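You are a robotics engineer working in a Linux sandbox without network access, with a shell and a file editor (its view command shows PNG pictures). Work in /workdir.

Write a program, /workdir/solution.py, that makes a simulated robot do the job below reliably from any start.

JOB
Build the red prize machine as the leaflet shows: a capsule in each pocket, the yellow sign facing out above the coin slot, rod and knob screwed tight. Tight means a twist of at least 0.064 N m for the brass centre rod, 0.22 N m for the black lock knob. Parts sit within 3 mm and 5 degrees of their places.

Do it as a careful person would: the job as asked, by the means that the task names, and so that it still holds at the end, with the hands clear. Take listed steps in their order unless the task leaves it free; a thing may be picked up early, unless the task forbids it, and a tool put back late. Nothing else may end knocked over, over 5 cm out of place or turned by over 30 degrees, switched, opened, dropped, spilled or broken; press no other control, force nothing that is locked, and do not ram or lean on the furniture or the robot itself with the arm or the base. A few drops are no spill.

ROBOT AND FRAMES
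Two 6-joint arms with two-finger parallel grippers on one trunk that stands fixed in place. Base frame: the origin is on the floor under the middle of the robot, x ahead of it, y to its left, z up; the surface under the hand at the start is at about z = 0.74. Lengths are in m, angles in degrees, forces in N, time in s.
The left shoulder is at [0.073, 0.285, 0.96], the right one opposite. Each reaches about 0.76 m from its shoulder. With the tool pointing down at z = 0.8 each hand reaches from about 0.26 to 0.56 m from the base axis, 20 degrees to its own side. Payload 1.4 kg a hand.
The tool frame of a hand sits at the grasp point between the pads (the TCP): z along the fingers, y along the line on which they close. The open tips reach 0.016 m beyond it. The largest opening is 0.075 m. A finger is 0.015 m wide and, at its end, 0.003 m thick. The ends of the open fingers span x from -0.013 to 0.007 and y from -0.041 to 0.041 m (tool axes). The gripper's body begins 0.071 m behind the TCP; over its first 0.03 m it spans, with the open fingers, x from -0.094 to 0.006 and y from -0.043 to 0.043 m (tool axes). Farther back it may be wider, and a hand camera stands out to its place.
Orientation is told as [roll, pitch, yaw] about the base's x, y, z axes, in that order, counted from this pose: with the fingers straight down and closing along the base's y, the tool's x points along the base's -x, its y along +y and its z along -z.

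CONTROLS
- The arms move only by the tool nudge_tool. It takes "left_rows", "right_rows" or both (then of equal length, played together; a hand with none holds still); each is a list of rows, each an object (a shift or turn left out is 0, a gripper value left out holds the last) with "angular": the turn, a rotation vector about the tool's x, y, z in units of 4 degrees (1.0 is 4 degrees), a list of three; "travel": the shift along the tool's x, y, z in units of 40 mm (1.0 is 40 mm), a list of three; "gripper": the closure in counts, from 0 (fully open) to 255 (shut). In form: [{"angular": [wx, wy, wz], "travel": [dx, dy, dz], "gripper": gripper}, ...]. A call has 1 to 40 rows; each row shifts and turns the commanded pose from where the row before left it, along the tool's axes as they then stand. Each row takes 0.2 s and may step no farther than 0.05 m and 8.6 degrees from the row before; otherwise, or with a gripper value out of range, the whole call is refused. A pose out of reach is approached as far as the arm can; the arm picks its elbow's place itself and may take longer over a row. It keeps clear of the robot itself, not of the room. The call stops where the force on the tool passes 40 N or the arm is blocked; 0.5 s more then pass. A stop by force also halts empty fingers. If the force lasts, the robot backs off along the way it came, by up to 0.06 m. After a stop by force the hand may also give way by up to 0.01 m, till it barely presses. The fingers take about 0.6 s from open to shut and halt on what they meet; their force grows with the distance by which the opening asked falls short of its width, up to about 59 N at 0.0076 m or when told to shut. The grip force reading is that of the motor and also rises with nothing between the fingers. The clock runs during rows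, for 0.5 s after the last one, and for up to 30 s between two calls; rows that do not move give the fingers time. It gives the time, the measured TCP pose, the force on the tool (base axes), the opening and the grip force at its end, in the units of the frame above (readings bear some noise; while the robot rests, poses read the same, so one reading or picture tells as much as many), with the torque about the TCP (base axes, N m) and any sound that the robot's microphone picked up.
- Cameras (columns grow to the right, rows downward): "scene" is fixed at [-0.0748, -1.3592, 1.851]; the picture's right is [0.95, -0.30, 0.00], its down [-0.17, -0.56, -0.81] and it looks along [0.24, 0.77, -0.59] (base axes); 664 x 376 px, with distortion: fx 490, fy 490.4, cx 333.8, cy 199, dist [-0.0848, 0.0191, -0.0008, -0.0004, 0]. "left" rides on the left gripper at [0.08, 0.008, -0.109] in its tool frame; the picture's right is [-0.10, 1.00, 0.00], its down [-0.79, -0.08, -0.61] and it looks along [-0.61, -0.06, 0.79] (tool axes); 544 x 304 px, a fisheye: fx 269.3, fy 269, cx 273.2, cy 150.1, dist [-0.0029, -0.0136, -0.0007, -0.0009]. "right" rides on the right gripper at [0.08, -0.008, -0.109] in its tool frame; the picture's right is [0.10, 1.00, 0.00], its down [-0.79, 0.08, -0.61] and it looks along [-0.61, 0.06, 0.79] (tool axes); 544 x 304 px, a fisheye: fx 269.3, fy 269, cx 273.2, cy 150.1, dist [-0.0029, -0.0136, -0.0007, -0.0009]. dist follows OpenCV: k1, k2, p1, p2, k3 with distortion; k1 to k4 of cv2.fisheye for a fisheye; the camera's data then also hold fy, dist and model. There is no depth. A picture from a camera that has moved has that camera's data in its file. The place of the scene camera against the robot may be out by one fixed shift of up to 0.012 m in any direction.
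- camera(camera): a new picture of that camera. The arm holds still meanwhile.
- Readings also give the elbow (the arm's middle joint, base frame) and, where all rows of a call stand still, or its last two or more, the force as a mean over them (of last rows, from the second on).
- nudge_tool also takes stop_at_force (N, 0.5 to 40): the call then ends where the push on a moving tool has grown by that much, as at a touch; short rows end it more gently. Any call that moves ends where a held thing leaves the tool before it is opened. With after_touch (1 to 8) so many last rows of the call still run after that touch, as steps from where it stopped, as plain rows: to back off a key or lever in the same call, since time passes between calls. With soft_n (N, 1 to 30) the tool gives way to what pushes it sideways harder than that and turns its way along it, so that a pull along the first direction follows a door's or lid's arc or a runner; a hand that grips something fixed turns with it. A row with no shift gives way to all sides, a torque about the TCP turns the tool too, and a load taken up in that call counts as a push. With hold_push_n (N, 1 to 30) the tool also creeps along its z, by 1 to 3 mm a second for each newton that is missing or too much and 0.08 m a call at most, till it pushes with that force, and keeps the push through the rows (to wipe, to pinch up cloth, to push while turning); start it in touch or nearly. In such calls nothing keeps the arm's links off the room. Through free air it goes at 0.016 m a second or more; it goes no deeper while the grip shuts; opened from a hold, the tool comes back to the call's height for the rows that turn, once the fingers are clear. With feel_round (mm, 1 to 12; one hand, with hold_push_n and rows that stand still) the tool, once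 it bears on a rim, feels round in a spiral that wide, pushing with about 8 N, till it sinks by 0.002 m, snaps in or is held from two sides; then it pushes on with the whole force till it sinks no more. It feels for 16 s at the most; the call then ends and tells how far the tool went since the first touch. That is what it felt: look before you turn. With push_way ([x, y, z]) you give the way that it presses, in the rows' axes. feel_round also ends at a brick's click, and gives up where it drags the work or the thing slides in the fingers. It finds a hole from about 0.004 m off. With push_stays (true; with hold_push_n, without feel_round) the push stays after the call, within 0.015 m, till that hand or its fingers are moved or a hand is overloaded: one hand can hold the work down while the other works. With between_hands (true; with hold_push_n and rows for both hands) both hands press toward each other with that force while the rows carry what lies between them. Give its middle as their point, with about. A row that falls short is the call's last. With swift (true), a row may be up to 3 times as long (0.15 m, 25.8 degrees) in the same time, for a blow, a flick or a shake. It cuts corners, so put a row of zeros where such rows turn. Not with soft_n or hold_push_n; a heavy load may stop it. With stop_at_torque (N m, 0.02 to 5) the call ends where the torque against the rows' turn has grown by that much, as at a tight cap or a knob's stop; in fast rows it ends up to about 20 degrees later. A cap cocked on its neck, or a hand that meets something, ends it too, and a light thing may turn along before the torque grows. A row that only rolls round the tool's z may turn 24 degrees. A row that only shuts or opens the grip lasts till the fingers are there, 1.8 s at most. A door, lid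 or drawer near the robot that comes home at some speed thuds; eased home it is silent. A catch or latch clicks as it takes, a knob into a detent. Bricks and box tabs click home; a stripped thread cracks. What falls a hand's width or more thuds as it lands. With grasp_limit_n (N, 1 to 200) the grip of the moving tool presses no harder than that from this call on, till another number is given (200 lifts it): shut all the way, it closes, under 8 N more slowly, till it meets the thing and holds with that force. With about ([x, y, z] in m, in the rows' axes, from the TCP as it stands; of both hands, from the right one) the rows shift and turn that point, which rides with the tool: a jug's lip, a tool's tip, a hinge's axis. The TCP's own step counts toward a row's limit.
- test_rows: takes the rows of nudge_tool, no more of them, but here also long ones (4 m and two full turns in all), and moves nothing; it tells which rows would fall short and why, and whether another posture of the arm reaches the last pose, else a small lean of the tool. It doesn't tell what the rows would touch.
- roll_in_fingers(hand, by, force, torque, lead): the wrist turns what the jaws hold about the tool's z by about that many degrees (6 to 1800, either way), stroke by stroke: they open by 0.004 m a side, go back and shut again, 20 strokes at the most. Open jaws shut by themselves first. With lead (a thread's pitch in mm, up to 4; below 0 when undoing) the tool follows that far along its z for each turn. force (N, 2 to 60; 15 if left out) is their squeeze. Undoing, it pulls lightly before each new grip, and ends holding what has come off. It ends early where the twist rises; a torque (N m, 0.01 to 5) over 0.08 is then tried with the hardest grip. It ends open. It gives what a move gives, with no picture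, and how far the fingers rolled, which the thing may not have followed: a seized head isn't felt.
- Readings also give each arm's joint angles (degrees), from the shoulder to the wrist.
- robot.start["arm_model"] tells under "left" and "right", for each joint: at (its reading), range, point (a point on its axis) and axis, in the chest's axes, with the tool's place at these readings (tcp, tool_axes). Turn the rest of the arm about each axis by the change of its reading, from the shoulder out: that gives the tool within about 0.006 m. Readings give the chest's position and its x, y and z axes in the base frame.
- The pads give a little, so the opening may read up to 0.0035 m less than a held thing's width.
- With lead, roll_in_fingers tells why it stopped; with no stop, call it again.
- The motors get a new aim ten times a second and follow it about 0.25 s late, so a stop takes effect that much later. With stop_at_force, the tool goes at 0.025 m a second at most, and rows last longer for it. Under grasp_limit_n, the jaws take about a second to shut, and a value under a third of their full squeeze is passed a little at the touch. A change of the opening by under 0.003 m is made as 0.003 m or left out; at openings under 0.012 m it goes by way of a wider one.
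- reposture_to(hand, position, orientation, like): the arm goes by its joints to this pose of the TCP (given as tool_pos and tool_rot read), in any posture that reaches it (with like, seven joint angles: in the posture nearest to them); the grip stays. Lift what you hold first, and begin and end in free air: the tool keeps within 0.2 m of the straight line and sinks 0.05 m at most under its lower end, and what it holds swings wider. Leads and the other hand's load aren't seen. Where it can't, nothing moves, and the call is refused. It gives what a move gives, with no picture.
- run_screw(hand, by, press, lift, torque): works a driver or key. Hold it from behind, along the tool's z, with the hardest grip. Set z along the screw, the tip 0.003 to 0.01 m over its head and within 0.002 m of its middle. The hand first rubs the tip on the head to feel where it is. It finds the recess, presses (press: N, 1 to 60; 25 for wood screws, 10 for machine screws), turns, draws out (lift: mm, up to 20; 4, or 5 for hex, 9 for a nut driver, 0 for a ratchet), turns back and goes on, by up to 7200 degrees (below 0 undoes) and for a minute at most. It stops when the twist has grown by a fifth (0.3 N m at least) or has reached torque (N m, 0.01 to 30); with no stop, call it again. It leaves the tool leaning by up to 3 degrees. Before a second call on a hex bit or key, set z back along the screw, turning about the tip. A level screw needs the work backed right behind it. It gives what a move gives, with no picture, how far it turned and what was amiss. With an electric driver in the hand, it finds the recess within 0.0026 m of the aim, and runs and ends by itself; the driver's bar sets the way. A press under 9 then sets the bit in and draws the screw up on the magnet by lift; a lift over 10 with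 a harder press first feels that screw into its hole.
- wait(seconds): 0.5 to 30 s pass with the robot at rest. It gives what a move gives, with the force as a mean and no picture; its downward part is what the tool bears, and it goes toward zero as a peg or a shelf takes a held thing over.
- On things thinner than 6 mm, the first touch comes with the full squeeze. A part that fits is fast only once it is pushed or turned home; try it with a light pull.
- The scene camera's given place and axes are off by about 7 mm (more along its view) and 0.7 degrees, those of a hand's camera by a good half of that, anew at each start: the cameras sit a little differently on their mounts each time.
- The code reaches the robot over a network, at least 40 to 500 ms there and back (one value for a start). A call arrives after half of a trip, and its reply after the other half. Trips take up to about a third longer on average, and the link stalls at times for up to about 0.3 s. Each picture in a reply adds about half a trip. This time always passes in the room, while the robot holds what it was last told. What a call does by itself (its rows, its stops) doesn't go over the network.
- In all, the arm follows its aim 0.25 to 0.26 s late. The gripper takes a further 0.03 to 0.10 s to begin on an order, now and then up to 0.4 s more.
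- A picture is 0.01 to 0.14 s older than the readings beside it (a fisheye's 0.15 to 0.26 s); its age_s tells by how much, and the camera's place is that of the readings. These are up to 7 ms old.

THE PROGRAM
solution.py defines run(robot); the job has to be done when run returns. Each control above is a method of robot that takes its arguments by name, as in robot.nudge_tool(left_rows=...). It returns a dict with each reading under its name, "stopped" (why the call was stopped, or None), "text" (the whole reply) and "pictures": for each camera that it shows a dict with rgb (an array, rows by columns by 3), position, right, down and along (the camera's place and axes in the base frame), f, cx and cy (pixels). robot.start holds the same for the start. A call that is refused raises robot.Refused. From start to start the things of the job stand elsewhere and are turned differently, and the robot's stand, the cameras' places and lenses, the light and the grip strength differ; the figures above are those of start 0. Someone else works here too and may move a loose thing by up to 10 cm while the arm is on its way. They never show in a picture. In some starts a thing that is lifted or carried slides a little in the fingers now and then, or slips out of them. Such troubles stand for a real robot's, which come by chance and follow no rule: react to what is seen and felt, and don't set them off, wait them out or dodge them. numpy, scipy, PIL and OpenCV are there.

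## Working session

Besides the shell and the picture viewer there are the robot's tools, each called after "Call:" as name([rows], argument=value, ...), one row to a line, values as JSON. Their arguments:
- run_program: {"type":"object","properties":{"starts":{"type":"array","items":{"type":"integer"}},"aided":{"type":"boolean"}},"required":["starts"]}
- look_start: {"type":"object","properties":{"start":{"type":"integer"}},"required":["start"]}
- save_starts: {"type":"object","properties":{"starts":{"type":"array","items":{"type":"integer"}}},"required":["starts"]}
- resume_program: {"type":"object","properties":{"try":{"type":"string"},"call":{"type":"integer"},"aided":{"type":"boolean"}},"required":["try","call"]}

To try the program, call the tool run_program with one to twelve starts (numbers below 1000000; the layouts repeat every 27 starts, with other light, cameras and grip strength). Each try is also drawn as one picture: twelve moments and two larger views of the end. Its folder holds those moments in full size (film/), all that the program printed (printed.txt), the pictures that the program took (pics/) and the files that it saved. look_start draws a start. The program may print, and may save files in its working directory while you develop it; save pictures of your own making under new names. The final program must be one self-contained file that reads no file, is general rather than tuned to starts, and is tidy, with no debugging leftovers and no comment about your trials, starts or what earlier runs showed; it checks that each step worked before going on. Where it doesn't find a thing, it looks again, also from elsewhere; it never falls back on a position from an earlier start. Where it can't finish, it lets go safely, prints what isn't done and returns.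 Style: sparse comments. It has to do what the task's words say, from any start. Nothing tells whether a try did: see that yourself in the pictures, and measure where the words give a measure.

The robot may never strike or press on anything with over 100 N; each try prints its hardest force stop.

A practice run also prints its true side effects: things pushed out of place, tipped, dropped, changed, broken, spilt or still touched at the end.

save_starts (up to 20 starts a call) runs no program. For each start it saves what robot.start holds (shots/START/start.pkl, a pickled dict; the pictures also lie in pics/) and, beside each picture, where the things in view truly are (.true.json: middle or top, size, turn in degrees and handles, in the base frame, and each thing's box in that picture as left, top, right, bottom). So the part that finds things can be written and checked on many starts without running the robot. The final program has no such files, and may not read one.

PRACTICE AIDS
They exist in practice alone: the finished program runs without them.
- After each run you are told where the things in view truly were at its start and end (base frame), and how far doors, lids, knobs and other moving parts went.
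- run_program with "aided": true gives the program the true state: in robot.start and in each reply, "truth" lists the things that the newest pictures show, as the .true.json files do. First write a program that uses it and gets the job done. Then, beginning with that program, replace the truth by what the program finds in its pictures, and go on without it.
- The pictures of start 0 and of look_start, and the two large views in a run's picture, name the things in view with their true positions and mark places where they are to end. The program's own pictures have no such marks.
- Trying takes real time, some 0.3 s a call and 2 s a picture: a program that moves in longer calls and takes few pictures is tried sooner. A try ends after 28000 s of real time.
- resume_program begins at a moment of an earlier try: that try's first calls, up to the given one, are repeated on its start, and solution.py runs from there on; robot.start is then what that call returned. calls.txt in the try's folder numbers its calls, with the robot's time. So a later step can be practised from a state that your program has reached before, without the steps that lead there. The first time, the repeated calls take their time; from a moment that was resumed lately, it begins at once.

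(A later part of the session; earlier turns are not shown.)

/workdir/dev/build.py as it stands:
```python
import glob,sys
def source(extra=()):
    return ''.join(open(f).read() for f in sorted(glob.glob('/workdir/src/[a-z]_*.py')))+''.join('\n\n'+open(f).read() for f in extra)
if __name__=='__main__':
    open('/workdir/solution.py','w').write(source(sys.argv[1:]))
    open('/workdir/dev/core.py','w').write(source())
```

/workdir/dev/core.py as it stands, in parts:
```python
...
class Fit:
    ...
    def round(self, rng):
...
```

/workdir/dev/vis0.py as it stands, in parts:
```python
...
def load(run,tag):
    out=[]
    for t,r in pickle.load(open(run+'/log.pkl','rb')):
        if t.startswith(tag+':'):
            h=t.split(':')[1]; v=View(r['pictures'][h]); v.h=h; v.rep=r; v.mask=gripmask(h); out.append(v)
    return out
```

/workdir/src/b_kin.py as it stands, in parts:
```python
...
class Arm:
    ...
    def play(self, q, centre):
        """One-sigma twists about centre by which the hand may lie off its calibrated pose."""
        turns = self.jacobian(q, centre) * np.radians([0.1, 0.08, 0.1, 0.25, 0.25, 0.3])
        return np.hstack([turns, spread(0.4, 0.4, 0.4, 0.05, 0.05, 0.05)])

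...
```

```bash
cd /workdir && cat src/b_kin.py src/d_robot.py; cat dev/devlib.py dev/y1.py
```

```text
# ---------------------------------------------------------------- kinematics

UPPER_ARM, FOREARM, FOREARM_RISE, WRIST = 0.264, 0.245, 0.06, 0.074
STRAIGHT = math.atan2(FOREARM_RISE, FOREARM)
SHOULDER = np.array([0.02, 0.96])
TCP_FROM_WRIST = np.array([0.044, 0.0, 0.1663])
JOINT_RANGE = np.radians([[-148, 173], [-88, 118], [2, 175], [-88, 88], [2, 178], [-118, 118]])
STIFFNESS = np.array([80.0, 80.0, 80.0, 10.0, 10.0, 10.0])
STICKING = np.radians([0.2, 0.5, -0.6, 0.35, 0.3, 0.3])
CAL_MEAN = np.r_[np.zeros(6), np.radians([0.4, 0.5, 0.2]), np.zeros(11)]
CAL_SIGMA = np.r_[np.radians([1.0, 0.8, 1.2, 3, 3, 4, 0.5, 0.4, 0.3]), [0.003] * 3, [0.3 * DEG] * 3,
                  0.01, 0.007, 0.004, [0.4 * DEG] * 2]


def about(axis, angles):
    i, j = (axis + 1) % 3, (axis + 2) % 3
    rot = np.zeros(np.shape(angles) + (3, 3))
    rot[..., axis, axis] = 1
    rot[..., i, i] = rot[..., j, j] = np.cos(angles)
    rot[..., j, i] = np.sin(angles)
    rot[..., i, j] = -np.sin(angles)
    return rot


class Arm:
    """One arm. Joint angles are counted as on the right arm; cal holds how the readings err:
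    six joint offsets, three sags, the camera's shift and turn, the arm's shift and lean."""

    def __init__(self, name):
        self.name = name
        self.side = 1 if name == "left" else -1
        self.foot = np.array([0.06, 0.3 * self.side, 0.0])
        self.range = JOINT_RANGE.copy()
        if self.side > 0:
            self.range[0] = -self.range[0, ::-1]
        self.cal = CAL_MEAN.copy()
        self.mounts = []
        self.joints = self.aim = self.command = self.mount = self.window = None
        self.held = self.grasp = self.source = None
        self.opening = 0.075
        self.lag = np.zeros(6)
        self.adrift = False

    def chain(self, q):
        """The tool's pose, and the places of shoulder, elbow, both wrist joints and the motor beside them."""
        swing = about(2, q[..., 0])
        out, pitch = swing[..., 0], q[..., 1] + q[..., 2]
        shoulder = self.foot + out * SHOULDER[0] + UP * SHOULDER[1]
        elbow = shoulder + (swing @ about(1, q[..., 1]))[..., 2] * UPPER_ARM
        bend = elbow + swing @ about(1, pitch - math.pi / 2) @ [FOREARM, 0, FOREARM_RISE]
        rot = swing @ about(1, pitch + q[..., 3] - math.pi)
        wrist = bend - rot[..., 2] * WRIST
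        T = np.zeros(q.shape[:-1] + (4, 4))
        T[..., :3, :3] = rot @ about(0, math.pi / 2 - q[..., 4]) @ about(2, -q[..., 5]) @ DOWN[:3, :3]
        T[..., :3, 3] = wrist + T[..., :3, :3] @ TCP_FROM_WRIST
        T[..., 3, 3] = 1
        return T, np.stack([shoulder, elbow, bend, wrist, wrist + rot[..., 0] * 0.07], -2)

    def forward(self, q):
        return self.chain(q)[0]

    def backward(self, T):
        """Joint angles for poses; NaN where the arm is too short."""
        wrist = T[..., :3, 3] - T[..., :3, :3] @ TCP_FROM_WRIST - self.foot
        swing = np.arctan2(wrist[..., 1], wrist[..., 0])
        rot = about(2, -swing) @ T[..., :3, :3] @ DOWN[:3, :3]
        sway = np.arcsin(np.clip(rot[..., 1, 2], -1, 1))
        pitch = np.arctan2(rot[..., 0, 2], rot[..., 2, 2])
        roll = np.arctan2(-rot[..., 1, 0], rot[..., 1, 1])
        r = np.hypot(wrist[..., 0], wrist[..., 1]) + WRIST * np.sin(pitch) - SHOULDER[0]
        z = wrist[..., 2] + WRIST * np.cos(pitch) - SHOULDER[1]
        fore, span = math.hypot(FOREARM, FOREARM_RISE), np.hypot(r, z)
        stretch = (span ** 2 - UPPER_ARM ** 2 - fore ** 2) / (2 * UPPER_ARM * fore)
        fold = np.where(stretch < 1.02, np.arccos(np.clip(stretch, -1, 1)), np.nan)
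        lift = np.arctan2(r, z) - np.arctan2(fore * np.sin(fold), UPPER_ARM + fore * np.cos(fold))
        elbow = fold + STRAIGHT
        bend = wrap(pitch + math.pi - lift - elbow)
        return np.stack([swing, lift, elbow, bend, math.pi / 2 + sway, roll], -1)

    def error(self, q, cal=None):
        cal = self.cal if cal is None else cal
        pitch = q[..., 1] + q[..., 2] + q[..., 3] - math.pi
        error = np.zeros(q.shape) + cal[:6]
        error[..., 1] += cal[6] * np.sin(q[..., 1])
        error[..., 3] -= cal[7] * np.sin(pitch)
        error[..., 4] += cal[8] * np.cos(q[..., 4])
        return error

    def stand(self, cal=None):
        cal = self.cal if cal is None else cal
        return nudged(np.eye(4), np.r_[cal[15:], 0], self.foot + UP * SHOULDER[1])

    def tool(self, q=None, cal=None):
        """Where the tool truly is at these readings."""
        q = self.joints if q is None else q
        return self.stand(cal) @ self.forward(q + self.error(q, cal))

    def solve(self, T):
        """The readings at which the tool truly is at T."""
        q = self.backward(inverse(self.stand()) @ T)
        return q - self.error(q - self.cal[:6])

    def margin(self, q):
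        """Degrees to the nearest joint stop, 1.5 mm of spare reach counting as one; negative out of reach."""
        spare = 129 * (1 - np.cos(np.maximum(q[..., 2] - STRAIGHT, 0))) - 1.5
        stops = np.minimum(q - self.range[:, 0], self.range[:, 1] - q).min(-1) / DEG
        return np.nan_to_num(np.minimum(stops, spare / 1.5), nan=-90.0)

    def lens(self, cal=None):
        """The camera's pose in the tool frame."""
        cal = self.cal if cal is None else cal
        return self.mount @ frame(rotation(cal[12:15]), cal[9:12])

    def note_mount(self, mount):
        self.mounts.append(twist_between(self.mount, mount) if self.mounts else np.zeros(6))
        step = self.mounts[-1] / len(self.mounts)
        self.mount = mount if self.mount is None else nudged(self.mount, step)

    def jacobian(self, q, centre):
        """The tool's twist about centre for a radian of each joint (columns)."""
        T = self.tool(q + 1e-5 * np.eye(7, 6))
        rates = (T[:6] @ inverse(T[6]) - np.eye(4)) / 1e-5
        return np.vstack([(rates @ np.r_[centre, 1])[:, :3].T, rates[:, 2, 1], rates[:, 0, 2], rates[:, 1, 0]])

    def play(self, q, centre):
        """One-sigma twists about centre by which the hand may lie off its calibrated pose."""
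        turns = self.jacobian(q, centre) * np.radians([0.1, 0.08, 0.1, 0.25, 0.25, 0.3])
        return np.hstack([turns, spread(0.4, 0.4, 0.4, 0.05, 0.05, 0.05)])

    def strain(self, q, centre, force, torque=(0, 0, 0)):
        """How far beyond q the joints must aim for the tool to exert this at centre."""
        return self.jacobian(q, centre).T @ np.r_[force, torque] / STIFFNESS

    def burden(self, q):
        """How far beyond q the joints must aim to bear the held part."""
        if not self.held:
            return np.zeros(6)
        return self.strain(q, apply(self.tool(q) @ self.grasp, self.held.shape.middle), UP * self.held.shape.weight)


# ---------------------------------------------------------------- the robot's bulk

FINGER = np.array([[16, 8, 3], [9, 11, 5], [2, 14, 7], [-6, 20, 9], [-14, 27, 11], [-22, 34, 14], [-31, 42, 17],
                   [-42, 56, 22], [-52, 80, 26], [-58, 94, 29], [-71, 94, 29]]) / 1000
HAND_BALLS = np.array([(x, y, -86, 19) for x in (-80, -56, -32, -8) for y in (-28, 0, 28)]
                      + [(-44, 0, -120, 38), (-44, 0, -150, 38), (4, 0, -122, 16), (28, 0, -122, 16),
                         (54, 0, -120, 16), (84, 0, -118, 24)]) / 1000
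STAND = Body(Shape("stand", [np.zeros((0, 6))], [Box(0.15, 0.42, 0.6, 0.92, x=-0.02), Box(0.06, 0.08, 0.9, 1.6, x=-0.04)]),
             np.eye(4))


def finger_pieces(opening):
    """Convex pieces of both fingers and of the slide that bears them, in the tool frame."""
    pieces = []
    for side in (-1, 1):
        rings = [[(x, side * (opening / 2 + y), z) for x in (0.006, -reach) for y in (0, thick)]
                 for z, reach, thick in FINGER]
        pieces += [np.array(a + b) for a, b in zip(rings, rings[1:])]
    for y in np.linspace(-0.066, 0.044, 6):
        pieces.append(np.array(list(itertools.product((0.008, -0.094), (y, y + 0.022), (-0.06, -0.1)))))
    return pieces


def finger_points(opening):
    return np.array([(x, side * (opening / 2 + y), z, 0) for side in (-1, 1) for z, reach, thick in FINGER
                     for x in np.linspace(0.006, -reach, 2 + int(reach / 0.011)) for y in (0, thick)])


def carried(T, balls):
    """Balls given in the tool frame, at each of the tool poses T."""
    points = balls[:, :3] @ np.swapaxes(T[..., :3, :3], -1, -2) + T[..., None, :3, 3]
    return np.concatenate([points, np.broadcast_to(balls[:, 3:], points.shape[:-1] + (1,))], -1)


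def link_balls(arm, q):
    shoulder, elbow, bend, wrist, motor = np.moveaxis(apply(arm.stand(), arm.chain(q + arm.error(q))[1]), -2, 0)
    points = [shoulder + (elbow - shoulder) * t for t in (0.5, 0.75, 1)]
    points += [elbow + (bend - elbow) * t for t in (0.2, 0.4, 0.6, 0.8, 1)] + [wrist, motor, motor + 0.3 * (bend - wrist)]
    points = np.stack(points, -2)
    return np.concatenate([points, np.broadcast_to([[0.048]] * 8 + [[0.042]] * 3, points.shape[:-1] + (1,))], -1)


def rough_balls(arm, q, opening):
    """A coarse hull of the whole arm, for keeping the arms apart."""
    fingers = [(x, side * (opening / 2 + y), z, r) for side in (-1, 1) for x, y, z, r in
               ((-0.003, 0.002, 0.005, 0.012), (-0.012, 0.006, -0.02, 0.02), (-0.02, 0.012, -0.05, 0.028),
                (-0.065, 0.012, -0.06, 0.028))]
    return np.concatenate([carried(arm.tool(q), np.vstack([fingers, HAND_BALLS])), link_balls(arm, q)], -2)
# ---- dev only
import pickle, time, sys, traceback, copyreg, io
np.set_printoptions(suppress=True, linewidth=200, precision=2)
MMDEG = np.repeat([1e3, 1 / DEG], 3)
class Spy:
    def __init__(s, robot, n=0):
        s.r = robot; s.start = robot.start; s.Refused = robot.Refused; s.n = n; s.truth = {}; s.last = robot.start; s.note(robot.start)
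    def note(s, rep):
        t = rep.get('truth')
        if t: s.truth = t['things'] if isinstance(t, dict) else t
    def __getattr__(s, k):
        f = getattr(s.r, k)
        def g(**kw):
            s.n += 1
            rep = f(**kw); s.note(rep)
            if k != 'camera':
                s.last = rep
                ex = [l for l in rep['text'].split('\n') if l and not l.startswith(('left_', 'right_', 'chest', 'time', 'truth', 'left joints', 'right joints'))]
                if ex or rep['stopped']: print(f'  #{s.n}', k, (' | '.join(ex)).replace('; the commanded pose is now the measured one', '')[:200])
            return rep
        return g
SHAPES = {k: v for k, v in globals().items() if isinstance(v, Shape)}
class P_(pickle.Pickler):
    def persistent_id(s, o):
        if isinstance(o, Spy): return ('spy', 0)
        if isinstance(o, Shape):
            for k, v in SHAPES.items():
                if v is o: return ('shape', k)
        if isinstance(o, type) and globals().get(o.__name__) is o: return ('cls', o.__name__)
    def reducer_override(s, o):
        if type(o) is View: return copyreg._reconstructor, (View, object, None), {**o.__dict__, 'rgb': None, 'image': None, 'hues': None, 'blind': None, 'png': cv2.imencode('.png', o.blind)[1].tobytes()}
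        if globals().get(type(o).__name__) is type(o) and not isinstance(o, (Spy, BaseException)) and hasattr(o, '__dict__'): return copyreg._reconstructor, (type(o), object, None), o.__dict__
        return NotImplemented
class U_(pickle.Unpickler):
    spy = None
    def persistent_load(s, p): return s.spy if p[0] == 'spy' else globals()[p[1]]
def vset_(s, d):
    s.__dict__.update(d); s.blind = cv2.imdecode(np.frombuffer(d['png'], np.uint8), 0)
View.__setstate__ = vset_
_view = Rig.view
def view_(self, arm):
    v = _view(self, arm); v.n = self.robot.n
    return v
Rig.view = view_
def dump(o, name):
    with open(name, 'wb') as f: P_(f).dump(o)
def undump(name, spy=None):
    u = U_(open(name, 'rb')); u.spy = spy
    return u.load()
def checkpoint(o, spy, tag):
    dump((spy.n, o), f'ck_{tag}.pkl'); print(f'[ck {tag} call {spy.n} t={spy.last["time_s"]:.0f} cpu={time.process_time():.0f}]')
def restore(robot, path):
    spy = Spy(robot); spy.n, o = undump(path, spy)
    return spy, o
def things(spy, name): return [t for t in spy.truth if name in t['name']]
def tpose(t): 
    T = yawed(t['yaw'] * DEG, (*t['centre'][:2], t['foot_top_z'][0]))
    return T @ shift(y=0.011) if 'base' in t['name'] else T
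def paint(fit, name, sc=2):
    ims = []
    for v in fit.views:
        im = cv2.resize(v.rgb[:, :, ::-1], None, fx=sc, fy=sc, interpolation=cv2.INTER_CUBIC)
        for t in fit.traces:
            if t.view is v:
                for u, s in zip(v.project(apply(t.body.pose, t.local)), t.sure): cv2.circle(im, tuple(int(round(a)) for a in (u + .5) * sc - .5), 1, (0, 255, 0) if s > .4 else (255, 0, 255), -1)
        ims.append(im)
    cv2.imwrite(name, np.hstack(ims), [cv2.IMWRITE_JPEG_QUALITY, 80])
def populate(rig, spy, truth):
    G = rig.base.pose @ inverse(tpose([t for t in truth if 'base' in t['name']][0]))
    names = {'wheel': WHEEL, 'capsule': CAPSULE, 'rod': ROD, 'post': POST, 'sign': SIGN, 'plain': PANE, 'lid': LID}
    P = {k: [Body(s, G @ tpose(t)) for t in truth if k in t['name']] for k, s in names.items()}
    mid = lambda L: frame(L[0].pose[:3, :3], np.r_[np.mean([b.pos[:2] for b in L], 0), TABLE])
    P['prack'] = [Body(POST_RACK, mid(P['post'] + P['rod']))]; P['grack'] = [Body(PANE_RACK, mid(P['sign'] + P['plain']))]; P['tray'] = [Body(TRAY, mid(P['capsule']))]
    P['knob'] = [Body(KNOB, shift(.531, -.381, .74))]
    for L in P.values(): rig.room.bodies += L
    rig.P = P; rig.room.floor = TABLE
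def T0truth(n):
    import json
    return json.load(open(f'/workdir/shots/{n}/pics/000_scene.true.json'))['things']

LOG = []
_play = Rig.play
def play_(self, arm, path, opening=None, **kw):
    ok = _play(self, arm, path, opening, **kw)
    LOG.append((self.robot.n, arm.name, np.array(path[-1]), arm.lag.copy(), arm.joints.copy(), self.robot.last[arm.name + '_contact_force'], self.robot.last[arm.name + '_moment'], arm.opening))
    return ok
Rig.play = play_
def note_(self, tag, fit=None, part=None, off=None):
    if not hasattr(self, 'robot'): return
    n = self.robot.n; out = [f'#{n}', tag]
    if tag == 'SNAP': return dump((self, fit), f's{n:04d}.pkl')
    if fit is not None:
        paint(fit, f'f{n:04d}_{tag.split()[0]}.jpg')
        if part is not None: out += [part.name, ' '.join('%.2f/%d' % fit.support(part, v) for v in fit.views)]
    if off is not None: out.append(' '.join('%.1f' % v for v in off * MMDEG))
    if part is not None and self.robot.truth and things(self.robot, 'base'):
        B = tpose(things(self.robot, 'base')[0]); mine = apply(inverse(self.base.pose), part.middle)
        c = [(np.linalg.norm(apply(inverse(B), t['centre']) - mine), t) for t in self.robot.truth]
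        d, t = min(c, key=lambda a: a[0])
        if d < 0.02: out += ['err', ' '.join('%.1f' % v for v in (apply(inverse(B), t['centre']) - mine) * 1e3), 'tilt', t['tilt']]
    print(*out)
Finder.note = note_
def guarded(f):
    def run(robot):
        out = sys.stdout; sys.stdout = open('log.txt', 'w', buffering=1)
        try: f(robot)
        except Exception: traceback.print_exc(limit=-4, file=sys.stdout)
        finally:
            pickle.dump(LOG, open('play.pkl', 'wb')); sys.stdout.close(); sys.stdout = out
            print(*[l[:110] for l in open('log.txt').read().split('\n')[-2:-1]], sep='\n')
    return run

STEPS = 'prepare wheel capsules rod posts panes lid knob'.split()
def steps(rig, spy, names):
    for k in names:
        getattr(rig, k)(); checkpoint(rig, spy, k)
@guarded
def run(robot):
    spy = Spy(robot); rig = Builder(spy)
    steps(rig, spy, STEPS + ['clear_away'])
```

```bash
cd /workdir && cat src/c_vis.py
```

```text
# ---------------------------------------------------------------- shapes

def line(a, b, step=0.004):
    """Edge samples: rows of a point and the edge's direction."""
    a, b = np.array(a, float), np.array(b, float)
    n = max(2, round(np.linalg.norm(b - a) / step))
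    along = (np.arange(n)[:, None] + 1) / (n + 1)
    return np.hstack([a + (b - a) * along, np.tile(unit(b - a), (n, 1))])


def outline(corners, step=0.004):
    return np.vstack([line(a, b, step) for a, b in zip(corners, corners[1:] + corners[:1])])


def rectangle(hx, hy, z, step=0.004, x=0.0, y=0.0):
    return outline([(x - hx, y - hy, z), (x + hx, y - hy, z), (x + hx, y + hy, z), (x - hx, y + hy, z)], step)


def uprights(hx, hy, z0, z1, step=0.004):
    return np.vstack([line((x, y, z0), (x, y, z1), step) for x in (-hx, hx) for y in (-hy, hy)])


def circle(radius, z, step=0.003, x=0.0, y=0.0):
    a = np.linspace(0, 2 * math.pi, max(8, round(2 * math.pi * radius / step)), endpoint=False)
    return np.c_[x + radius * np.cos(a), y + radius * np.sin(a), z + 0 * a, -np.sin(a), np.cos(a), 0 * a]


class Box:
    def __init__(self, hx, hy, z0, z1, x=0.0, y=0.0, clear=False):
        self.centre = np.array([x, y, (z0 + z1) / 2])
        self.half = np.array([hx, hy, (z1 - z0) / 2])
        self.clear = clear

    def distance(self, points):
        d = np.abs(points - self.centre) - self.half
        return np.linalg.norm(np.maximum(d, 0), axis=-1) + np.minimum(d.max(-1), 0)

    def hides(self, eye, points, grow):
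        d = points - eye
        d[np.abs(d) < 1e-9] = 1e-9
        a, b = (self.centre - self.half - grow - eye) / d, (self.centre + self.half + grow - eye) / d
        near, far = np.minimum(a, b).max(1), np.maximum(a, b).min(1)
        return (near < far) & (near < 1) & (far > 0)

    def contour(self, eye):
        return np.zeros((0, 6))

    def skin(self):
        steps = [np.linspace(-1, 1, 2 + int(h / 0.008)) for h in self.half]
        grid = np.array(list(itertools.product(*steps)))
        return self.centre + self.half * grid[(np.abs(grid) > 0.999).sum(1) > 1]


class Cylinder:
    def __init__(self, radius, z0, z1, sides=True, clear=False):
        self.radius, self.z0, self.z1, self.sides, self.clear = radius, z0, z1, sides, clear

    def distance(self, points):
        d = np.stack([np.hypot(points[..., 0], points[..., 1]) - self.radius,
                      np.maximum(self.z0 - points[..., 2], points[..., 2] - self.z1)], -1)
        return np.linalg.norm(np.maximum(d, 0), axis=-1) + np.minimum(d.max(-1), 0)

    def hides(self, eye, points, grow):
        d = points - eye
        d[np.abs(d) < 1e-9] = 1e-9
        a, b = (d[:, :2] ** 2).sum(1), d[:, :2] @ eye[:2]
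        disc = b * b - a * (eye[:2] @ eye[:2] - (self.radius + grow) ** 2)
        root = np.sqrt(np.maximum(disc, 0))
        low, high = (self.z0 - grow - eye[2]) / d[:, 2], (self.z1 + grow - eye[2]) / d[:, 2]
        near = np.maximum((-b - root) / a, np.minimum(low, high))
        far = np.minimum((-b + root) / a, np.maximum(low, high))
        return (disc > 0) & (near < far) & (near < 1) & (far > 0)

    def contour(self, eye):
        """The two lines along which the cylinder's side shows against what lies behind it."""
        away = math.hypot(eye[0], eye[1])
        if not self.sides:
            return np.zeros((0, 6))
        half = math.acos(min(1.0, self.radius / (away + 1e-9)))
        ends = [self.radius * np.array([math.cos(a), math.sin(a)])
                for a in math.atan2(eye[1], eye[0]) + np.array([-half, half])]
        return np.vstack([line((*e, self.z0), (*e, self.z1), 0.003) for e in ends])

    def skin(self):
        levels = np.linspace(self.z0, self.z1, 2 + int((self.z1 - self.z0) / 0.02))
        return np.vstack([circle(self.radius, z, 0.014)[:, :3] for z in levels])


class Ball:
    def __init__(self, radius, z, clear=False):
        self.radius, self.centre, self.clear = radius, UP * z, clear

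    def distance(self, points):
        return np.linalg.norm(points - self.centre, axis=-1) - self.radius

    def hides(self, eye, points, grow):
        d = points - eye
        return self.distance(eye + d * (d @ (self.centre - eye) / (d * d).sum(1)).clip(0, 1)[:, None]) < grow

    def contour(self, eye):
        ray = eye - self.centre
        near = self.radius * min(1.0, self.radius / np.linalg.norm(ray))
        rot = about(2, math.atan2(ray[1], ray[0])) @ about(1, math.acos(unit(ray)[2]))
        ring = circle(math.sqrt(self.radius ** 2 - near ** 2), near, 0.002)
        return np.hstack([ring[:, :3] @ rot.T + self.centre, ring[:, 3:] @ rot.T])

    def skin(self):
        return np.vstack([circle(self.radius * math.cos(a), self.radius * math.sin(a), 0.014)[:, :3] + self.centre
                          for a in (0.6, math.pi / 2)])


class Shape:
    """Edges that show in pictures, and solids that hide them and must not be hit.
    With a tint, the edges of its opaque solids count only next to that colour."""

    def __init__(self, name, edges, solids, weight=0.0, tint=None):
        self.name, self.edges, self.solids, self.weight, self.tint = name, np.vstack(edges), solids, weight, tint
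        self.skin = np.vstack([solid.skin() for solid in solids])
        self.middle = (self.skin.min(0) + self.skin.max(0)) / 2
        self.size = np.linalg.norm(self.skin - self.middle, axis=1).max()
        self.height = self.skin[:, 2].max()
        rim = np.unique((self.skin * [1, 1, 0]).round(3), axis=0)
        self.foot = np.vstack([rim, 0.6 * rim[::3], 0.25 * rim[::8]])


class Body:
    """A thing on the table, or one that rides in a holder; seat is its pose there, slot the first one."""

    def __init__(self, shape, seat=None, holder=None):
        self.name, self.shape, self.holder = shape.name, shape, holder
        self.seat = self.slot = seat

    @property
    def pose(self):
        return self.holder.pose @ self.seat if self.holder else self.seat

    @pose.setter
    def pose(self, pose):
        self.seat = inverse(self.holder.pose) @ pose if self.holder else pose

    @property
    def pos(self):
        return self.pose[:3, 3]

    @property
    def middle(self):
        return apply(self.pose, self.shape.middle)

    @property
    def skin(self):
        return apply(self.pose, self.shape.skin)

    def distance(self, points):
        local = apply(inverse(self.pose), points)
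        return np.min([solid.distance(local) for solid in self.shape.solids], axis=0)

    def hides(self, eye, points, grow):
        back = inverse(self.pose)
        eye, points = apply(back, eye), apply(back, points)
        hidden = np.zeros(len(points), bool)
        for solid in self.shape.solids:
            if not solid.clear:
                hidden |= solid.hides(eye, points, grow)
            elif isinstance(solid, Box) and abs(unit(eye - solid.centre)[1]) < 0.15:
                hidden |= solid.hides(eye, points, 0.0007)  # seen edge on, a pane is a mirror
        return hidden


# ---------------------------------------------------------------- pictures

class View:
    """A picture with its camera. Hand pictures also know the arm and what it hides."""

    def __init__(self, picture):
        self.rgb = picture["rgb"]
        self.image = cv2.GaussianBlur(self.rgb.astype(np.float32), (0, 0), 0.6)
        u, _, v = np.linalg.svd(np.array([picture["right"], picture["down"], picture["along"]]).T)
        self.pose = frame(u @ v, picture["position"])
        self.focal = np.array([picture["f"], picture["fy"]])
        self.centre = np.array([picture["cx"], picture["cy"]])
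        self.dist = np.array(picture["dist"])
        self.fisheye = picture["model"] == "fisheye"
        rows, cols = np.indices(self.rgb.shape[:2])
        rim = 1.06 * self.focal[0] if self.fisheye else np.inf
        self.blind = (np.hypot(cols - self.centre[0], rows - self.centre[1]) > rim).astype(np.uint8)
        self.arm = self.joints = self.hues = None

    @property
    def eye(self):
        return self.pose[:3, 3]

    def pixels(self, local):
        r = np.hypot(local[..., 0], local[..., 1]) + 1e-12
        k = self.dist
        if self.fisheye:
            t = np.minimum(np.arctan2(r, local[..., 2]), 1.5)
            bent = t * (1 + t * t * (k[0] + t * t * (k[1] + t * t * (k[2] + t * t * k[3]))))
        else:
            t = np.minimum(r / np.maximum(local[..., 2], 1e-6), 1.5)
            bent = t * (1 + t * t * (k[0] + t * t * k[1]))
        return local[..., :2] * (bent / r)[..., None] * self.focal + self.centre

    def project(self, points):
        return self.pixels((points - self.eye) @ self.pose[:3, :3])

    def blot(self, pieces, balls, grow):
        """Marks as hidden what lies behind convex pieces and balls."""
        mask = np.zeros_like(self.blind)
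        for piece in pieces:
            local = (piece - self.eye) @ self.pose[:3, :3]
            if local[:, 2].min() > 0.005:
                cv2.fillConvexPoly(mask, cv2.convexHull(self.pixels(local).round().astype(np.int32)), 1)
        for ball in balls:
            local = (ball[:3] - self.eye) @ self.pose[:3, :3]
            if local[2] > 0.005:
                radius = 1.1 * self.focal[0] * ball[3] / np.linalg.norm(local)
                cv2.circle(mask, self.pixels(local).round().astype(int).tolist(), int(radius), 1, -1)
        self.blind |= cv2.dilate(mask, cv2.getStructuringElement(cv2.MORPH_ELLIPSE, (2 * grow + 1,) * 2))

    def shows(self, uv):
        rows, cols = self.blind.shape
        u, v = np.round(uv[..., 0]).astype(int), np.round(uv[..., 1]).astype(int)
        inside = (u > 2) & (u < cols - 3) & (v > 2) & (v < rows - 3)
        return inside & (self.blind[v.clip(0, rows - 1), u.clip(0, cols - 1)] == 0)

    def sees(self, points, bodies=(), own=None):
        seen = self.shows(self.project(points))
        rays = points - self.eye
        depth = np.linalg.norm(rays, axis=1)
        for body in bodies:
            offset = body.middle - self.eye
            if (offset @ offset - (rays @ offset / depth) ** 2).min() < (body.shape.size + 0.03) ** 2:
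                seen &= ~body.hides(self.eye, points, -0.0003)
        if own is not None:
            seen &= ~own.hides(self.eye, points, -0.0003)
        return seen

    def colours(self, uv, image=None):
        grid = uv.reshape(-1, uv.shape[-2], 2).astype(np.float32)
        out = cv2.remap(self.image if image is None else image, grid, None, cv2.INTER_CUBIC,
                        borderMode=cv2.BORDER_REPLICATE)
        return out.reshape(uv.shape[:-1] + out.shape[2:])


class Trace:
    """A body's visible edge samples in a view, each with the picture's contrast across it."""
    STEP = 0.5

    def __init__(self, view, body, others):
        self.view, self.body = view, body
        eye = apply(inverse(body.pose), view.eye)
        samples = np.vstack([body.shape.edges] + [s.contour(eye) for s in body.shape.solids])
        points, tangents = apply(body.pose, samples[:, :3]), samples[:, 3:] @ body.pose[:3, :3].T
        uv = view.project(points)
        run = view.project(points + 1e-4 * tangents) - uv
        scale = 1e-4 * view.focal[0] / np.linalg.norm(points - view.eye, axis=1)
        keep = view.sees(points, [b for b in others if b is not body], body)
        keep &= np.linalg.norm(run, axis=1) > 0.15 * scale
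        self.local, self.points, self.uv, self.run = samples[keep, :3], points[keep], uv[keep], unit(run[keep])
        self.normal = self.run[:, ::-1] * [1, -1]
        self.count = int(keep.sum())
        self.slope = np.stack([((view.project(self.points + 1e-5 * axis) - self.uv) * self.normal).sum(1)
                               for axis in np.eye(3)], 1) / 1e-5

    def motion(self, centre):
        """Pixels across each edge for a twist of the body about centre."""
        return np.hstack([self.slope, np.cross(self.points - centre, self.slope)])

    def scan(self, reach):
        offsets = np.arange(-reach - 1, reach + 1) * self.STEP
        offsets = np.r_[offsets, offsets[-1] + self.STEP]
        middle = self.uv[:, None] + offsets[None, :, None] * self.normal[:, None]
        before, on, after = (self.view.colours(middle + a * self.run[:, None]) for a in (-1, 0, 1))
        mean = (before + on + after) / 3
        across = np.linalg.norm(mean[:, 2:] - mean[:, :-2], axis=-1)
        lengthwise = np.linalg.norm(after - before, axis=-1)[:, 1:-1] / 2
        contrast = np.maximum(across - lengthwise, 0) / (1.5 + 0.015 * mean[:, 1:-1].mean(-1))
        a, b, c = across[:, :-2], across[:, 1:-1], across[:, 2:]
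        self.peaks = np.zeros(across.shape, np.float32)
        self.peaks[:, 1:-1] = (b >= a) & (b > c)
        self.peaks *= contrast ** 2 / (contrast ** 2 + 4) * self.view.shows(middle[:, 1:-1])
        shape = self.body.shape
        if shape.tint:
            opaque = np.min([s.distance(self.local) for s in shape.solids if not s.clear], axis=0) < 0.0006
            self.peaks[opaque] *= cv2.dilate(shape.tint(mean), np.ones((1, 7), np.uint8))[opaque, 1:-1]
        self.places = np.tile(offsets[1:-1], (self.count, 1))
        self.places[:, 1:-1] += np.clip(0.5 * (a - c) / np.minimum(a - 2 * b + c, -1e-6), -1, 1) * self.STEP


def sift(peaks, motion, rng, draws=600):
    """Cross-entropy search for the unit-normal step that lays most samples on edges."""
    count, dof = motion.shape
    reach = peaks.shape[1] // 2
    rows = np.arange(count)[:, None] * peaks.shape[1]
    mean, root = np.zeros(dof), np.eye(dof)
    motion = (motion / Trace.STEP).astype(np.float32)
    for _ in range(14):
        blur = max(1.2, 0.3 * float(np.sqrt(((motion @ root) ** 2).sum(1).mean())))
        kernel = np.exp(-0.5 * (np.arange(-int(3 * blur), int(3 * blur) + 1) / blur) ** 2)
        field = 1 - np.exp(-1.5 * cv2.filter2D(peaks, -1, kernel[None], borderType=cv2.BORDER_CONSTANT))
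        field[:, [0, -1]] = 0
        steps = mean + rng.standard_normal((draws, dof)) @ root.T
        index = (motion @ steps.T.astype(np.float32) + reach + 0.5).clip(0, 2 * reach).astype(np.int32)
        score = field.ravel()[rows + index].sum(0) - 0.4 * (steps ** 2).sum(1)
        best = steps[np.argsort(-score)[:draws // 12]]
        mean = best.mean(0)
        root = np.linalg.cholesky(0.8 * np.cov(best.T).reshape(dof, dof) + 0.2 * root @ root.T)
        if blur == 1.2 and np.sqrt(((motion @ root) ** 2).sum(1).mean()) < 1.5:
            break
    return mean


def pull(peaks, places, moved, width):
    """For each sample: how far its edge is, and how surely it has one."""
    gap = places - moved[:, None]
    weight = peaks * np.exp(-0.5 * (gap / width) ** 2)
    total = weight.sum(1)
    return (weight * gap).sum(1) / (total + 1e-9), total / (total + 0.15)


class Fit:
    """Moves cameras and bodies, each within its one-sigma twists, till the edges match.

    free maps a view or a body to its twists about its eye or middle. Bodies that are
    seen but not free stand still and so hold the cameras."""
    NOISE = 0.9

    def __init__(self, views, bodies, free, others=(), seed=0):
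        self.views, self.bodies = views, bodies
        self.others = list(dict.fromkeys(list(bodies) + list(others)))
        self.items = {}
        dof = 0
        for item, twists in free.items():
            twists = twists[:, np.abs(twists).sum(0) > 0]
            if twists.shape[1] > 6:
                twists = np.linalg.cholesky(twists @ twists.T)
            centre = (item.eye if isinstance(item, View) else item.middle).copy()
            self.items[item] = (slice(dof, dof + twists.shape[1]), twists, centre, item.pose.copy())
            dof += twists.shape[1]
        self.state = np.zeros(dof)
        self.cov = np.eye(dof)
        self.traces = []
        rng = np.random.default_rng(seed)
        for search in (True, False):
            self.round(rng if search else None)

    def round(self, rng):
        self.traces = [t for t in (Trace(v, b, self.others) for v in self.views for b in self.bodies) if t.count > 2]
        if not self.traces:
            return
        motion = np.vstack([self.motion(trace) for trace in self.traces])
        reach = 8 if rng is None else int(np.clip(3 * np.linalg.norm(motion, axis=1).max() + 2, 4, 45) / Trace.STEP)
        for trace in self.traces:
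            trace.scan(reach)
        peaks, places = (np.vstack([getattr(t, name) for t in self.traces]) for name in ("peaks", "places"))
        step = np.zeros(len(self.state))
        if rng is not None and len(step):
            some = slice(None, None, 1 + len(peaks) // 500)
            step = sift(peaks[some], motion[some], rng)
        for width in (1.2, 0.9, 0.7, 0.6, 0.5, 0.5):
            gap, sure = pull(peaks, places, motion @ step, width)
            weighted = motion.T * sure / self.NOISE ** 2
            self.cov = np.linalg.inv(weighted @ motion + np.eye(len(step)))
            step = step + self.cov @ (weighted @ gap - self.state - step)
        self.state += step
        for item, (span, twists, centre, start) in self.items.items():
            item.pose = nudged(start, twists @ self.state[span], centre)
        ends = np.cumsum([t.count for t in self.traces])[:-1]
        for trace, s, g in zip(self.traces, np.split(sure, ends), np.split(gap, ends)):
            trace.sure, trace.gap = s, g

    def motion(self, trace):
        rows = np.zeros((trace.count, len(self.state)))
        for item, sign in ((trace.body, 1), (trace.body.holder, 1), (trace.view, -1)):
            if item in self.items:
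                span, twists, centre, _ = self.items[item]
                rows[:, span] = sign * trace.motion(centre + (twists @ self.state[span])[:3]) @ twists
        return rows

    def support(self, body, view=None):
        """The share of the body's visible samples that lie on an edge, and how many these are."""
        sure = [t.sure for t in self.traces if body in (t.body, t.body.holder) and view in (None, t.view)]
        sure = np.concatenate(sure) if sure else np.zeros(1)
        return float(sure.mean() / 0.85), float(sure.sum() / 0.85)

    def shows(self, body, share=0.5, count=15):
        return all(np.greater(self.support(body), (share, count)))

    def undo(self):
        for item, (_, _, _, start) in self.items.items():
            item.pose = start
```

```bash
cd /workdir && cat dev/ol.py dev/ed.py dev/g4.py dev/brief.py; ls runs 2>/dev/null | tail; ls
```

```text
# offline loader: exec(open('/workdir/dev/ol.py').read())
import os,sys,glob,json
os.environ['OPENBLAS_NUM_THREADS']='1'
sys.path.insert(0,'/workdir/dev')
import build
exec(compile(open(CORE).read() if 'CORE' in globals() else build.source(),'core','exec')); exec(open('/workdir/dev/devlib.py').read())
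Finder.note=lambda *a:None
def picmap(run):
    d=f'/workdir/runs/{run}'
    calls=[int(l.split()[0]) for l in open(d+'/calls.txt') if l.strip().endswith('camera')]
    pics=sorted(glob.glob(d+'/pics/*.png'),key=lambda s:int(s.split('/')[-1].split('_')[0]))[3:]
    return dict(zip(calls,pics))
def revive(v,pm):
    v.rgb=cv2.imread(pm[v.n])[:,:,::-1].copy(); v.image=cv2.GaussianBlur(v.rgb.astype(np.float32),(0,0),0.6); return v
def plays(run): return {p[0]:p for p in pickle.load(open(f'/workdir/runs/{run}/play.pkl','rb'))}
from mont import mont
_pm={}
def snap(run,n):
    rig,(arm,views)=undump(f'/workdir/runs/{run}/s{n:04d}.pkl')
    if run not in _pm: _pm[run]=picmap(run)
    for v in views: revive(v,_pm[run])
    return rig,arm,views
def zoom(fit,v,centre,half=(60,75),sc=3,dots=True,label=''):
    u=v.project(centre); x0=int(np.clip(u[0]-half[0],0,544-2*half[0])); y0=int(np.clip(u[1]-half[1],0,304-2*half[1]))
    im=cv2.resize(v.rgb[y0:y0+2*half[1],x0:x0+2*half[0],::-1],None,fx=sc,fy=sc,interpolation=cv2.INTER_CUBIC)
    for t in fit.traces if dots else ():
        if t.view is v:
            for p,s in zip(v.project(apply(t.body.pose,t.local)),t.sure): cv2.circle(im,tuple(int(round(a)) for a in (p-[x0,y0]+.5)*sc-.5),1,(0,255,0) if s>.4 else (255,0,255),-1)
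    cv2.putText(im,label,(3,14),0,.5,(0,255,255),1)
    return im
def sub(path, old, new):
    path='/workdir/src/'+path.replace('.py','')+'.py'; s=open(path).read()
    assert s.count(old)==1, (path, s.count(old), old[:60])
    open(path,'w').write(s.replace(old,new))
def between(path, a, b, new):
    path='/workdir/src/'+path.replace('.py','')+'.py'; s=open(path).read(); assert s.count(a)==1, (path, s.count(a), a); i=s.index(a); j=s.index(b,i) if b else len(s)
    open(path,'w').write(s[:i]+new+s[j:])
exec(open('/workdir/dev/lay.py').read().split("if __name__")[0])
ims=[]
def tl(c): return '--' if c is None else '%d'%round(lean(c[1]@DOWN)/DEG)
def flop(r,rack):
    for b in r.riders(rack):
        s=np.sign(rack.pose[:2,1]@(rack.pos-r.right.foot)[:2]); b.seat=b.slot@frame(about(0,-6*DEG*s))
def haul(r,rack,sign,pane,seats,out):
    for k in range(8):
        w=r.rack_way(pane,r.base.pose@WALLS[0],r.choose(pane,seats))
        if len(w)==1: break
        h=r.handhold(rack,sign,w)
        if h: rack.pose=nudged(w[h[2]-1],RNG.normal(0,1,6)*[.002,.002,0,0,0,1.5*DEG]); out.append('[%s %d/%d]'%(tl(h),h[2],len(w)))
        else:
            turning = math.copysign(DEG, wrap(heading(w[-1]) - heading(w[0])))
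            for t in (10,20,30,-10,-20,-30,40,-40):
                h=r.handhold(rack,sign,w[:1],t*turning)
                if h: rack.pose=nudged(rack.pose,np.r_[0,0,0,0,0,t*turning*.8],(sign.pose@h[1])[:3,3]); out.append('[%s tw%d]'%(tl(h),t)); break
            else: out.append('NOHOLD'); return
        flop(r,rack)
    d=twist_between(r.home,rack.pose)*MMDEG
    if k: out.append('(%.0fmm %.0f)'%(np.hypot(*d[:2]),d[5]))
RNG=np.random.default_rng(0)
for n in (map(int,sys.argv[1:]) if sys.argv[1:] else range(27)):
    r=Fake(n); P=r.P; rack=P['grack'][0]; home=rack.pose; t=time.time(); old=[Body(BASE,r.base.pose),Body(PANE_RACK,home)]; sign=P['sign'][0]
    for b in old: b.name='new'
    for b in r.riders(rack): b.slot=b.seat
    r.home=home; b0=r.base.pose; wb=r.base_way(); hb=r.handhold(r.base,r.base,wb); r.base.pose=wb[-1]; e=twist_between(b0,wb[-1])*MMDEG; t=time.time()-t
    block=[b.name for b in r.room.bodies if b.shape in PORTABLE and min(b.distance(apply(T,BASE.foot)+UP*.005).min() for T in wb)<.008]
    out=[]
    for b in P['wheel']+P['lid']*('lid' in block)+P['knob']*('knob' in block): r.room.bodies.remove(b)
    for b in P['capsule']: out.append(tl(r.choose(b,[yawed(b,(POCKET,0,DECK)) for b in ANY_WAY]))); r.room.bodies.remove(b)
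    out.append('r'+tl(r.choose(P['rod'][0],[yawed(a, UP * (DECK + 0.0095)) for a in ANY_WAY]))); r.room.bodies.remove(P['rod'][0])
    for b,(x,y) in zip(P['post'],CORNERS):
        c=r.choose(b,[yawed(a,(x,y,DECK-.024)) for a in QUARTERS]); out.append(tl(c)); b.holder=r.base; b.seat=shift(x,y,DECK-.024)
    out.append('|'); free=[1,2,3]
    for b in P['plain'][::-1]:
        seats=[WALLS[i]@yawed(a) for i in free for a in (0,math.pi)]
        if len(free)==3 or not r.choose(b,seats): haul(r,rack,sign,b,seats,out)
        if len(free)==3: ims.append(draw(r,n,old))
        c=r.choose(b,seats); out.append(tl(c))
        if c: b.holder=r.base; b.seat=c[2]; free=[i for i in free if np.linalg.norm(WALLS[i][:3,3]-c[2][:3,3])>.01]
        else: r.room.bodies.remove(b); free=free[1:]
    haul(r,rack,sign,sign,WALLS[:1],out)
    out.append('s'+tl(r.choose(sign,WALLS[:1])))
    print(n,'base %.0fmm %.0f'%(np.hypot(*e[:2]),e[5]),'r %.2f %.2f'%tuple(np.linalg.norm((r.base.pos-a.foot)[:2]) for a in r.arms),'[%s %s %d/%d]'%(hb[0].name[0],tl(hb),hb[2],len(wb)) if hb else 'NOHOLD',*block,*out,flush=True)
ims+=[np.full((250,350,3),255,np.uint8)]*(-len(ims)%5)
cv2.imwrite('/tmp/lay.png',np.vstack([np.hstack(ims[i:i+5]) for i in range(0,len(ims),5)]))
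import sys,re,glob
# one line per start: part letter + tilt/10 + ':' + tries (x = extra inspects)
for f in sorted(sum([glob.glob(f'/workdir/runs/{a}*/log.txt') for a in sys.argv[1:]],[]),key=lambda s:(len(s),s)):
    out=[]; cur=None; prev=''
    for l in open(f):
        w=l.split()
        if len(w)<2: continue
        if w[1]=='fetch': cur=[w[2][:2]+('L' if 'left' in l else ''),0,0,0]; out.append(cur)
        elif w[1]=='low' and prev=='hover' and cur: cur[1]+=1
        elif w[1]=='inspect' and cur: cur[2]+=1
        elif w[1]=='stroke' and cur: cur[3]=w[2]
        elif w[1]=='drag': out.append('<%s %s/%s>'%(w[2],w[-3],w[-1]))
        elif w[1]=='trouble': out.append('[%s %s]'%(w[0],' '.join(w[2:]).replace('the ','')))
        elif l.startswith('  #') and 'torque grew' not in l: out.append('{%s %s}'%(w[0],' '.join(w[2:])[:70]))
        elif 'Error' in w[0] or 'Trouble:' in w[0]: out.append('END '+l.strip()[:80])
        if w[0][0]=='#' and l[0]=='#': prev=w[1]
    print(f.split('/')[-2],' '.join(o if isinstance(o,str) else '%s%s%s%s'%(o[0],o[1] if o[1]!=1 else '','x'*(o[2]-1),'(%.0f)'%float(o[3]) if o[3] else '') for o in out))
028_start15
028_start17
028_start21
028_start26
028_start5
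028_start7
028_start8
029_start0
030_start0
030_start12
dev
pics
runs
shots
solution.py
src
start0
tools_show.py
```

```bash
cd /workdir && cat > /tmp/op.py <<'E'
import glob,pickle,re,collections
import numpy as np
D=collections.defaultdict(list)
for d in sorted(glob.glob('/workdir/runs/02[78]_*')):
    P=pickle.load(open(d+'/play.pkl','rb')); byn={p[0]:p for p in P}
    cur=None
    for l in open(d+'/log.txt'):
        w=l.split()
        if len(w)>2 and w[1]=='fetch': cur=w[2]; arm='left' if 'left' in l else 'right'
        if len(w)>2 and w[1]=='low' and cur:
            n=int(w[0][1:])
            if n in byn: D[cur].append(byn[n][-1]*1e3)
        if len(w)>2 and w[1]=='stroke': D[cur+'S'].append(float(w[3]))
for k,v in D.items(): print(k,len(v),np.percentile(v,[0,2,25,50,75,98,100]).round(1))
E
python3 /tmp/op.py; python3 dev/brief.py 028
```

```text
wheel 82 [22.4 22.4 22.6 22.7 22.8 23.3 23.3]
capsule 186 [24.5 24.5 25.2 25.5 25.8 25.9 25.9]
rod 220 [10.7 10.9 11.  11.  11.1 12.9 12.9]
rodS 270 [10.6 10.7 10.9 11.  11.2 11.4 13.3]
post 325 [13.  13.  13.2 13.3 13.3 13.3 13.3]
knob 42 [28.6 28.6 28.6 28.8 28.9 29.1 29.1]
pane 468 [1.9 1.9 2.  2.1 2.2 2.3 2.3]
sign 131 [1.9 1.9 2.  2.2 2.2 2.3 2.3]
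lid 86 [34.1 34.1 34.4 34.7 35.3 35.5 35.5]
knobS 178 [28.1 28.5 28.7 28.8 28.9 29.1 29.2]
028_start0 <base 8/8> whL caL caL caL caL ro(2160) po po po0 [#462 no way for right arm] po2 po <pane 6/6> pa pa pa si liL kn(2207)
028_start5 wh0 <base 14/14> <base 4/4> wh caL caL caL caL ro(2161) po po3 po po <pane 1/12> <pane 13/13> pa pa pa <pane 10/10> si liL kn0 {#953 the right forearm leant on something, up to 9 N} {#954 the right forearm leant on something, up to 14 N} {#955 the right forearm leant on something, up to 20 N} {#956 the right forearm leant on something, up to 21 N} {#957 the right forearm leant on something, up to 21 N} {#958 the right forearm leant on something, up to 19 N} {#959 the right forearm leant on something, up to 18 N} {#960 the right forearm leant on something, up to 15 N} {#961 the right forearm leant on something, up to 15 N} [#961 fingers missed knob] kn0 [#975 knob is not under hand] [#999 knob is not to be seen] [#1025 no hold on knob brings it to its place] [#1027 no hold on knob brings it to its place] END <run_path>.Trouble: no hold on the knob brings it to its place
028_start7 <base 5/5> whL caL caL caL caL ro(2181) po po po po pa4 pa6 pa si {#784 right hand out of reach, approached as far as the arm can: row 5 (row } {#785 right hand out of reach, approached as far as the arm can: row 1 (row } liL kn(2215)
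028_start8 knL0 <base 15/15> whL caLx caL caL2 caLx ro(2162) po2 po3 po3 po9 <pane 1/12> <pane 11/11> pa pa pa <pane 9/9> si0 [#1059 fingers missed sign pane] si0 [#1079 fingers missed sign pane] <pane 3/3> END ValueError: cannot convert float NaN to integer
028_start10 kn0 <base 7/26> {#92 stopped in row 4 (right hand): the held thing left the tool} <base 9/24> {#115 stopped in row 4 (left hand): the held thing left the tool} <base 21/21> [#125 base is not under hand] <base 17/17> {#159 stopped in row 1 (left hand): the held thing left the tool} <base 8/24> <base 19/19> {#223 stopped in row 5 (right hand): the held thing left the tool} <base 19/19> {#247 stopped in row 4 (right hand): the held thing left the tool} <base 18/18> {#268 stopped in row 3 (right hand): the held thing left the tool} <base 18/18> {#290 stopped in row 3 (right hand): the held thing left the tool} END <run_path>.Trouble: the base cannot be brought into reach
028_start11 wh0 <base 8/17> <base 10/10> wh caL caL caL2 caL ro(2163) po po po po <pane 7/13> <pane 11/11> pa pa pa12x <pane 16/16> si liL kn(2204)
028_start12 wh0 <base 14/14> <base 10/10> <base 9/9> <base 10/10> <base 9/9> <base 3/3> wh caL ca caL caL ro0 [#592 rod is not under hand] ro2(170) {#659 heard: thud, thud} [#659 rod does not come tight] [#675 rod is not to be seen] [#691 rod is not to be seen] [#707 rod is not to be seen] END <run_path>.Trouble: the rod is not to be seen
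028_start13 <base 11/11> <base 4/4> whL caL ca ca caL ro(2168) po po2 po po4 <pane 11/11> pa3 pa pa <pane 7/7> si liL kn(2208) {#919 left hand out of reach, approached as far as the arm can: row 10 (row }
028_start15 <base 7/7> <base 3/3> whL caL caL caL caL ro12 [#528 rod does not go in] ro3(2180) [#934 post is not to be seen] [#960 post rack is not to be seen] [#996 post rack is not to be seen] [#1038 post rack is not to be seen] [#1070 post is not to be seen] END <run_path>.Trouble: the post is not to be seen
028_start17 <base 11/11> <base 4/4> whL3 ca cax caL caL ro(2164) po3 po po po3 kn0 <pane 1/13> <pane 13/13> pa pa2 pa2 <pane 15/16> <pane 4/4> si liL3 kn3(2208)
028_start21 <base 5/5> whL ca ca ca ca2 ro(2161) poL4 po poL po <pane 6/6> pa8 pa pa si liL3 kn(2209)
028_start26 wh0 <base 14/14> [#76 base is not under hand] <base 16/16> wh ca ca ca caL ro(2163) po po0 [#588 no way for right arm] po po po <pane 6/6> pa5 pa4xx [#984 pane is not in its place] pa2 paxx [#1122 pane is not in its place] pa3 si liL kn(2217)
```

```bash
cd /workdir && cat > /tmp/lo.py <<'E'
import glob,collections
import numpy as np
np.set_printoptions(suppress=True,precision=1,linewidth=200)
D=collections.defaultdict(list)
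for d in sorted(glob.glob('/workdir/runs/028_*')):
    cur=None; last=None
    for l in open(d+'/log.txt'):
        w=l.split()
        if len(w)>2 and w[1]=='fetch': cur=w[2]; last=None
        if len(w)>2 and w[1]=='low': last=[float(x) for x in w[3:9]]
        if len(w)>2 and w[1] in('inspect','stroke') and last: D[cur].append(last); last=None
for k,v in D.items():
    v=np.array(v); print(k,len(v),'z',np.percentile(v[:,2],[0,10,50,90,100]),'abs90',np.percentile(abs(v),90,axis=0),'max',abs(v).max(0))
E
python3 /tmp/lo.py; python3 dev/seg.py 028_start0 450 470; python3 dev/seg.py 028_start26 575 595; cat dev/seg.py
```

```text
wheel 11 z [-0.7 -0.6  0.   0.6  0.8] abs90 [0.7 1.1 0.7 0.3 0.3 0.3] max [1.1 1.4 0.8 0.3 0.3 0.5]
capsule 44 z [-1.3  1.1  4.5  5.7  5.9] abs90 [1.  1.4 5.7 0.3 0.3 0.2] max [2.3 1.8 5.9 0.5 0.6 0.3]
rod 11 z [-0.1  0.6  0.8  1.3  2. ] abs90 [1.  0.8 1.3 0.4 0.3 0.2] max [1.1 0.9 2.  0.5 0.6 0.4]
post 36 z [-3.6 -0.1  0.7  9.3 12.7] abs90 [0.8 0.5 9.3 0.3 0.5 0.3] max [ 1.4  1.4 12.7  0.5  0.8  0.7]
pane 29 z [-1.5 -0.9  0.2  0.9 12.7] abs90 [2.  2.9 1.4 0.6 0.4 0.4] max [ 6.4  6.1 12.7  1.6  1.2  0.7]
sign 8 z [-0.8 -0.5  0.5  3.8  8.7] abs90 [0.9 1.2 3.8 0.6 0.3 0.3] max [1.  1.3 8.7 0.7 0.4 0.5]
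lid 8 z [0.7 0.8 1.1 2.  2.1] abs90 [1.1 1.3 2.  0.8 0.8 0.2] max [1.5 1.7 2.1 0.9 1.1 0.2]
knob 7 z [0.2 0.3 0.7 0.9 0.9] abs90 [0.6 0.6 0.9 0.5 0.5 0.2] max [0.7 1.  0.9 0.6 0.7 0.2]
#451 inspect post 0.89/106 0.63/74 0.2 -0.1 1.0 0.1 -0.0 0.3 err -0.2 -0.2 -0.7 tilt 0
#454 confirm post 0.72/80 err -0.6 0.7 0.3 tilt 0
#454 fetch post right tilt 20
#457 confirm post 0.88/98 err -1.6 1.0 0.3 tilt 0
#462 trouble no way for the right arm
#469 low -3.0 0.5 1.4 0.1 0.5 -0.0 -0.0
#576 inspect post 0.88/104 0.79/92 0.2 -0.2 0.6 -0.1 -0.2 0.1 err -0.0 -0.2 -0.3 tilt 0
#579 confirm post 0.72/73 err 0.7 -0.7 0.3 tilt 0
#579 fetch post right tilt 10
#584 confirm post 0.92/85 err 1.2 0.3 0.3 tilt 0
#588 trouble no way for the right arm
#595 low 26.8 -0.4 -0.0 27.7 0.2 0.0 0.4
import sys,re
# seg.py RUN a b : compact log between calls
run,a,b=sys.argv[1],int(sys.argv[2]),int(sys.argv[3])
L=[l.rstrip() for l in open(f'/workdir/runs/{run}/log.txt') if re.match(r'\s*#(\d+)',l) and a<=int(re.match(r'\s*#(\d+)',l)[1])<=b]
for i,l in enumerate(L):
    w=l.split(); nx=L[i+1].split()[1] if i+1<len(L) else ''
    if len(sys.argv)<5 and (w[1]=='slip' or (w[1] in('low','tug','stroke') and nx==w[1]) or (w[1]=='hover' and nx in('hover','slip'))): continue
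    print(l[:150])
```

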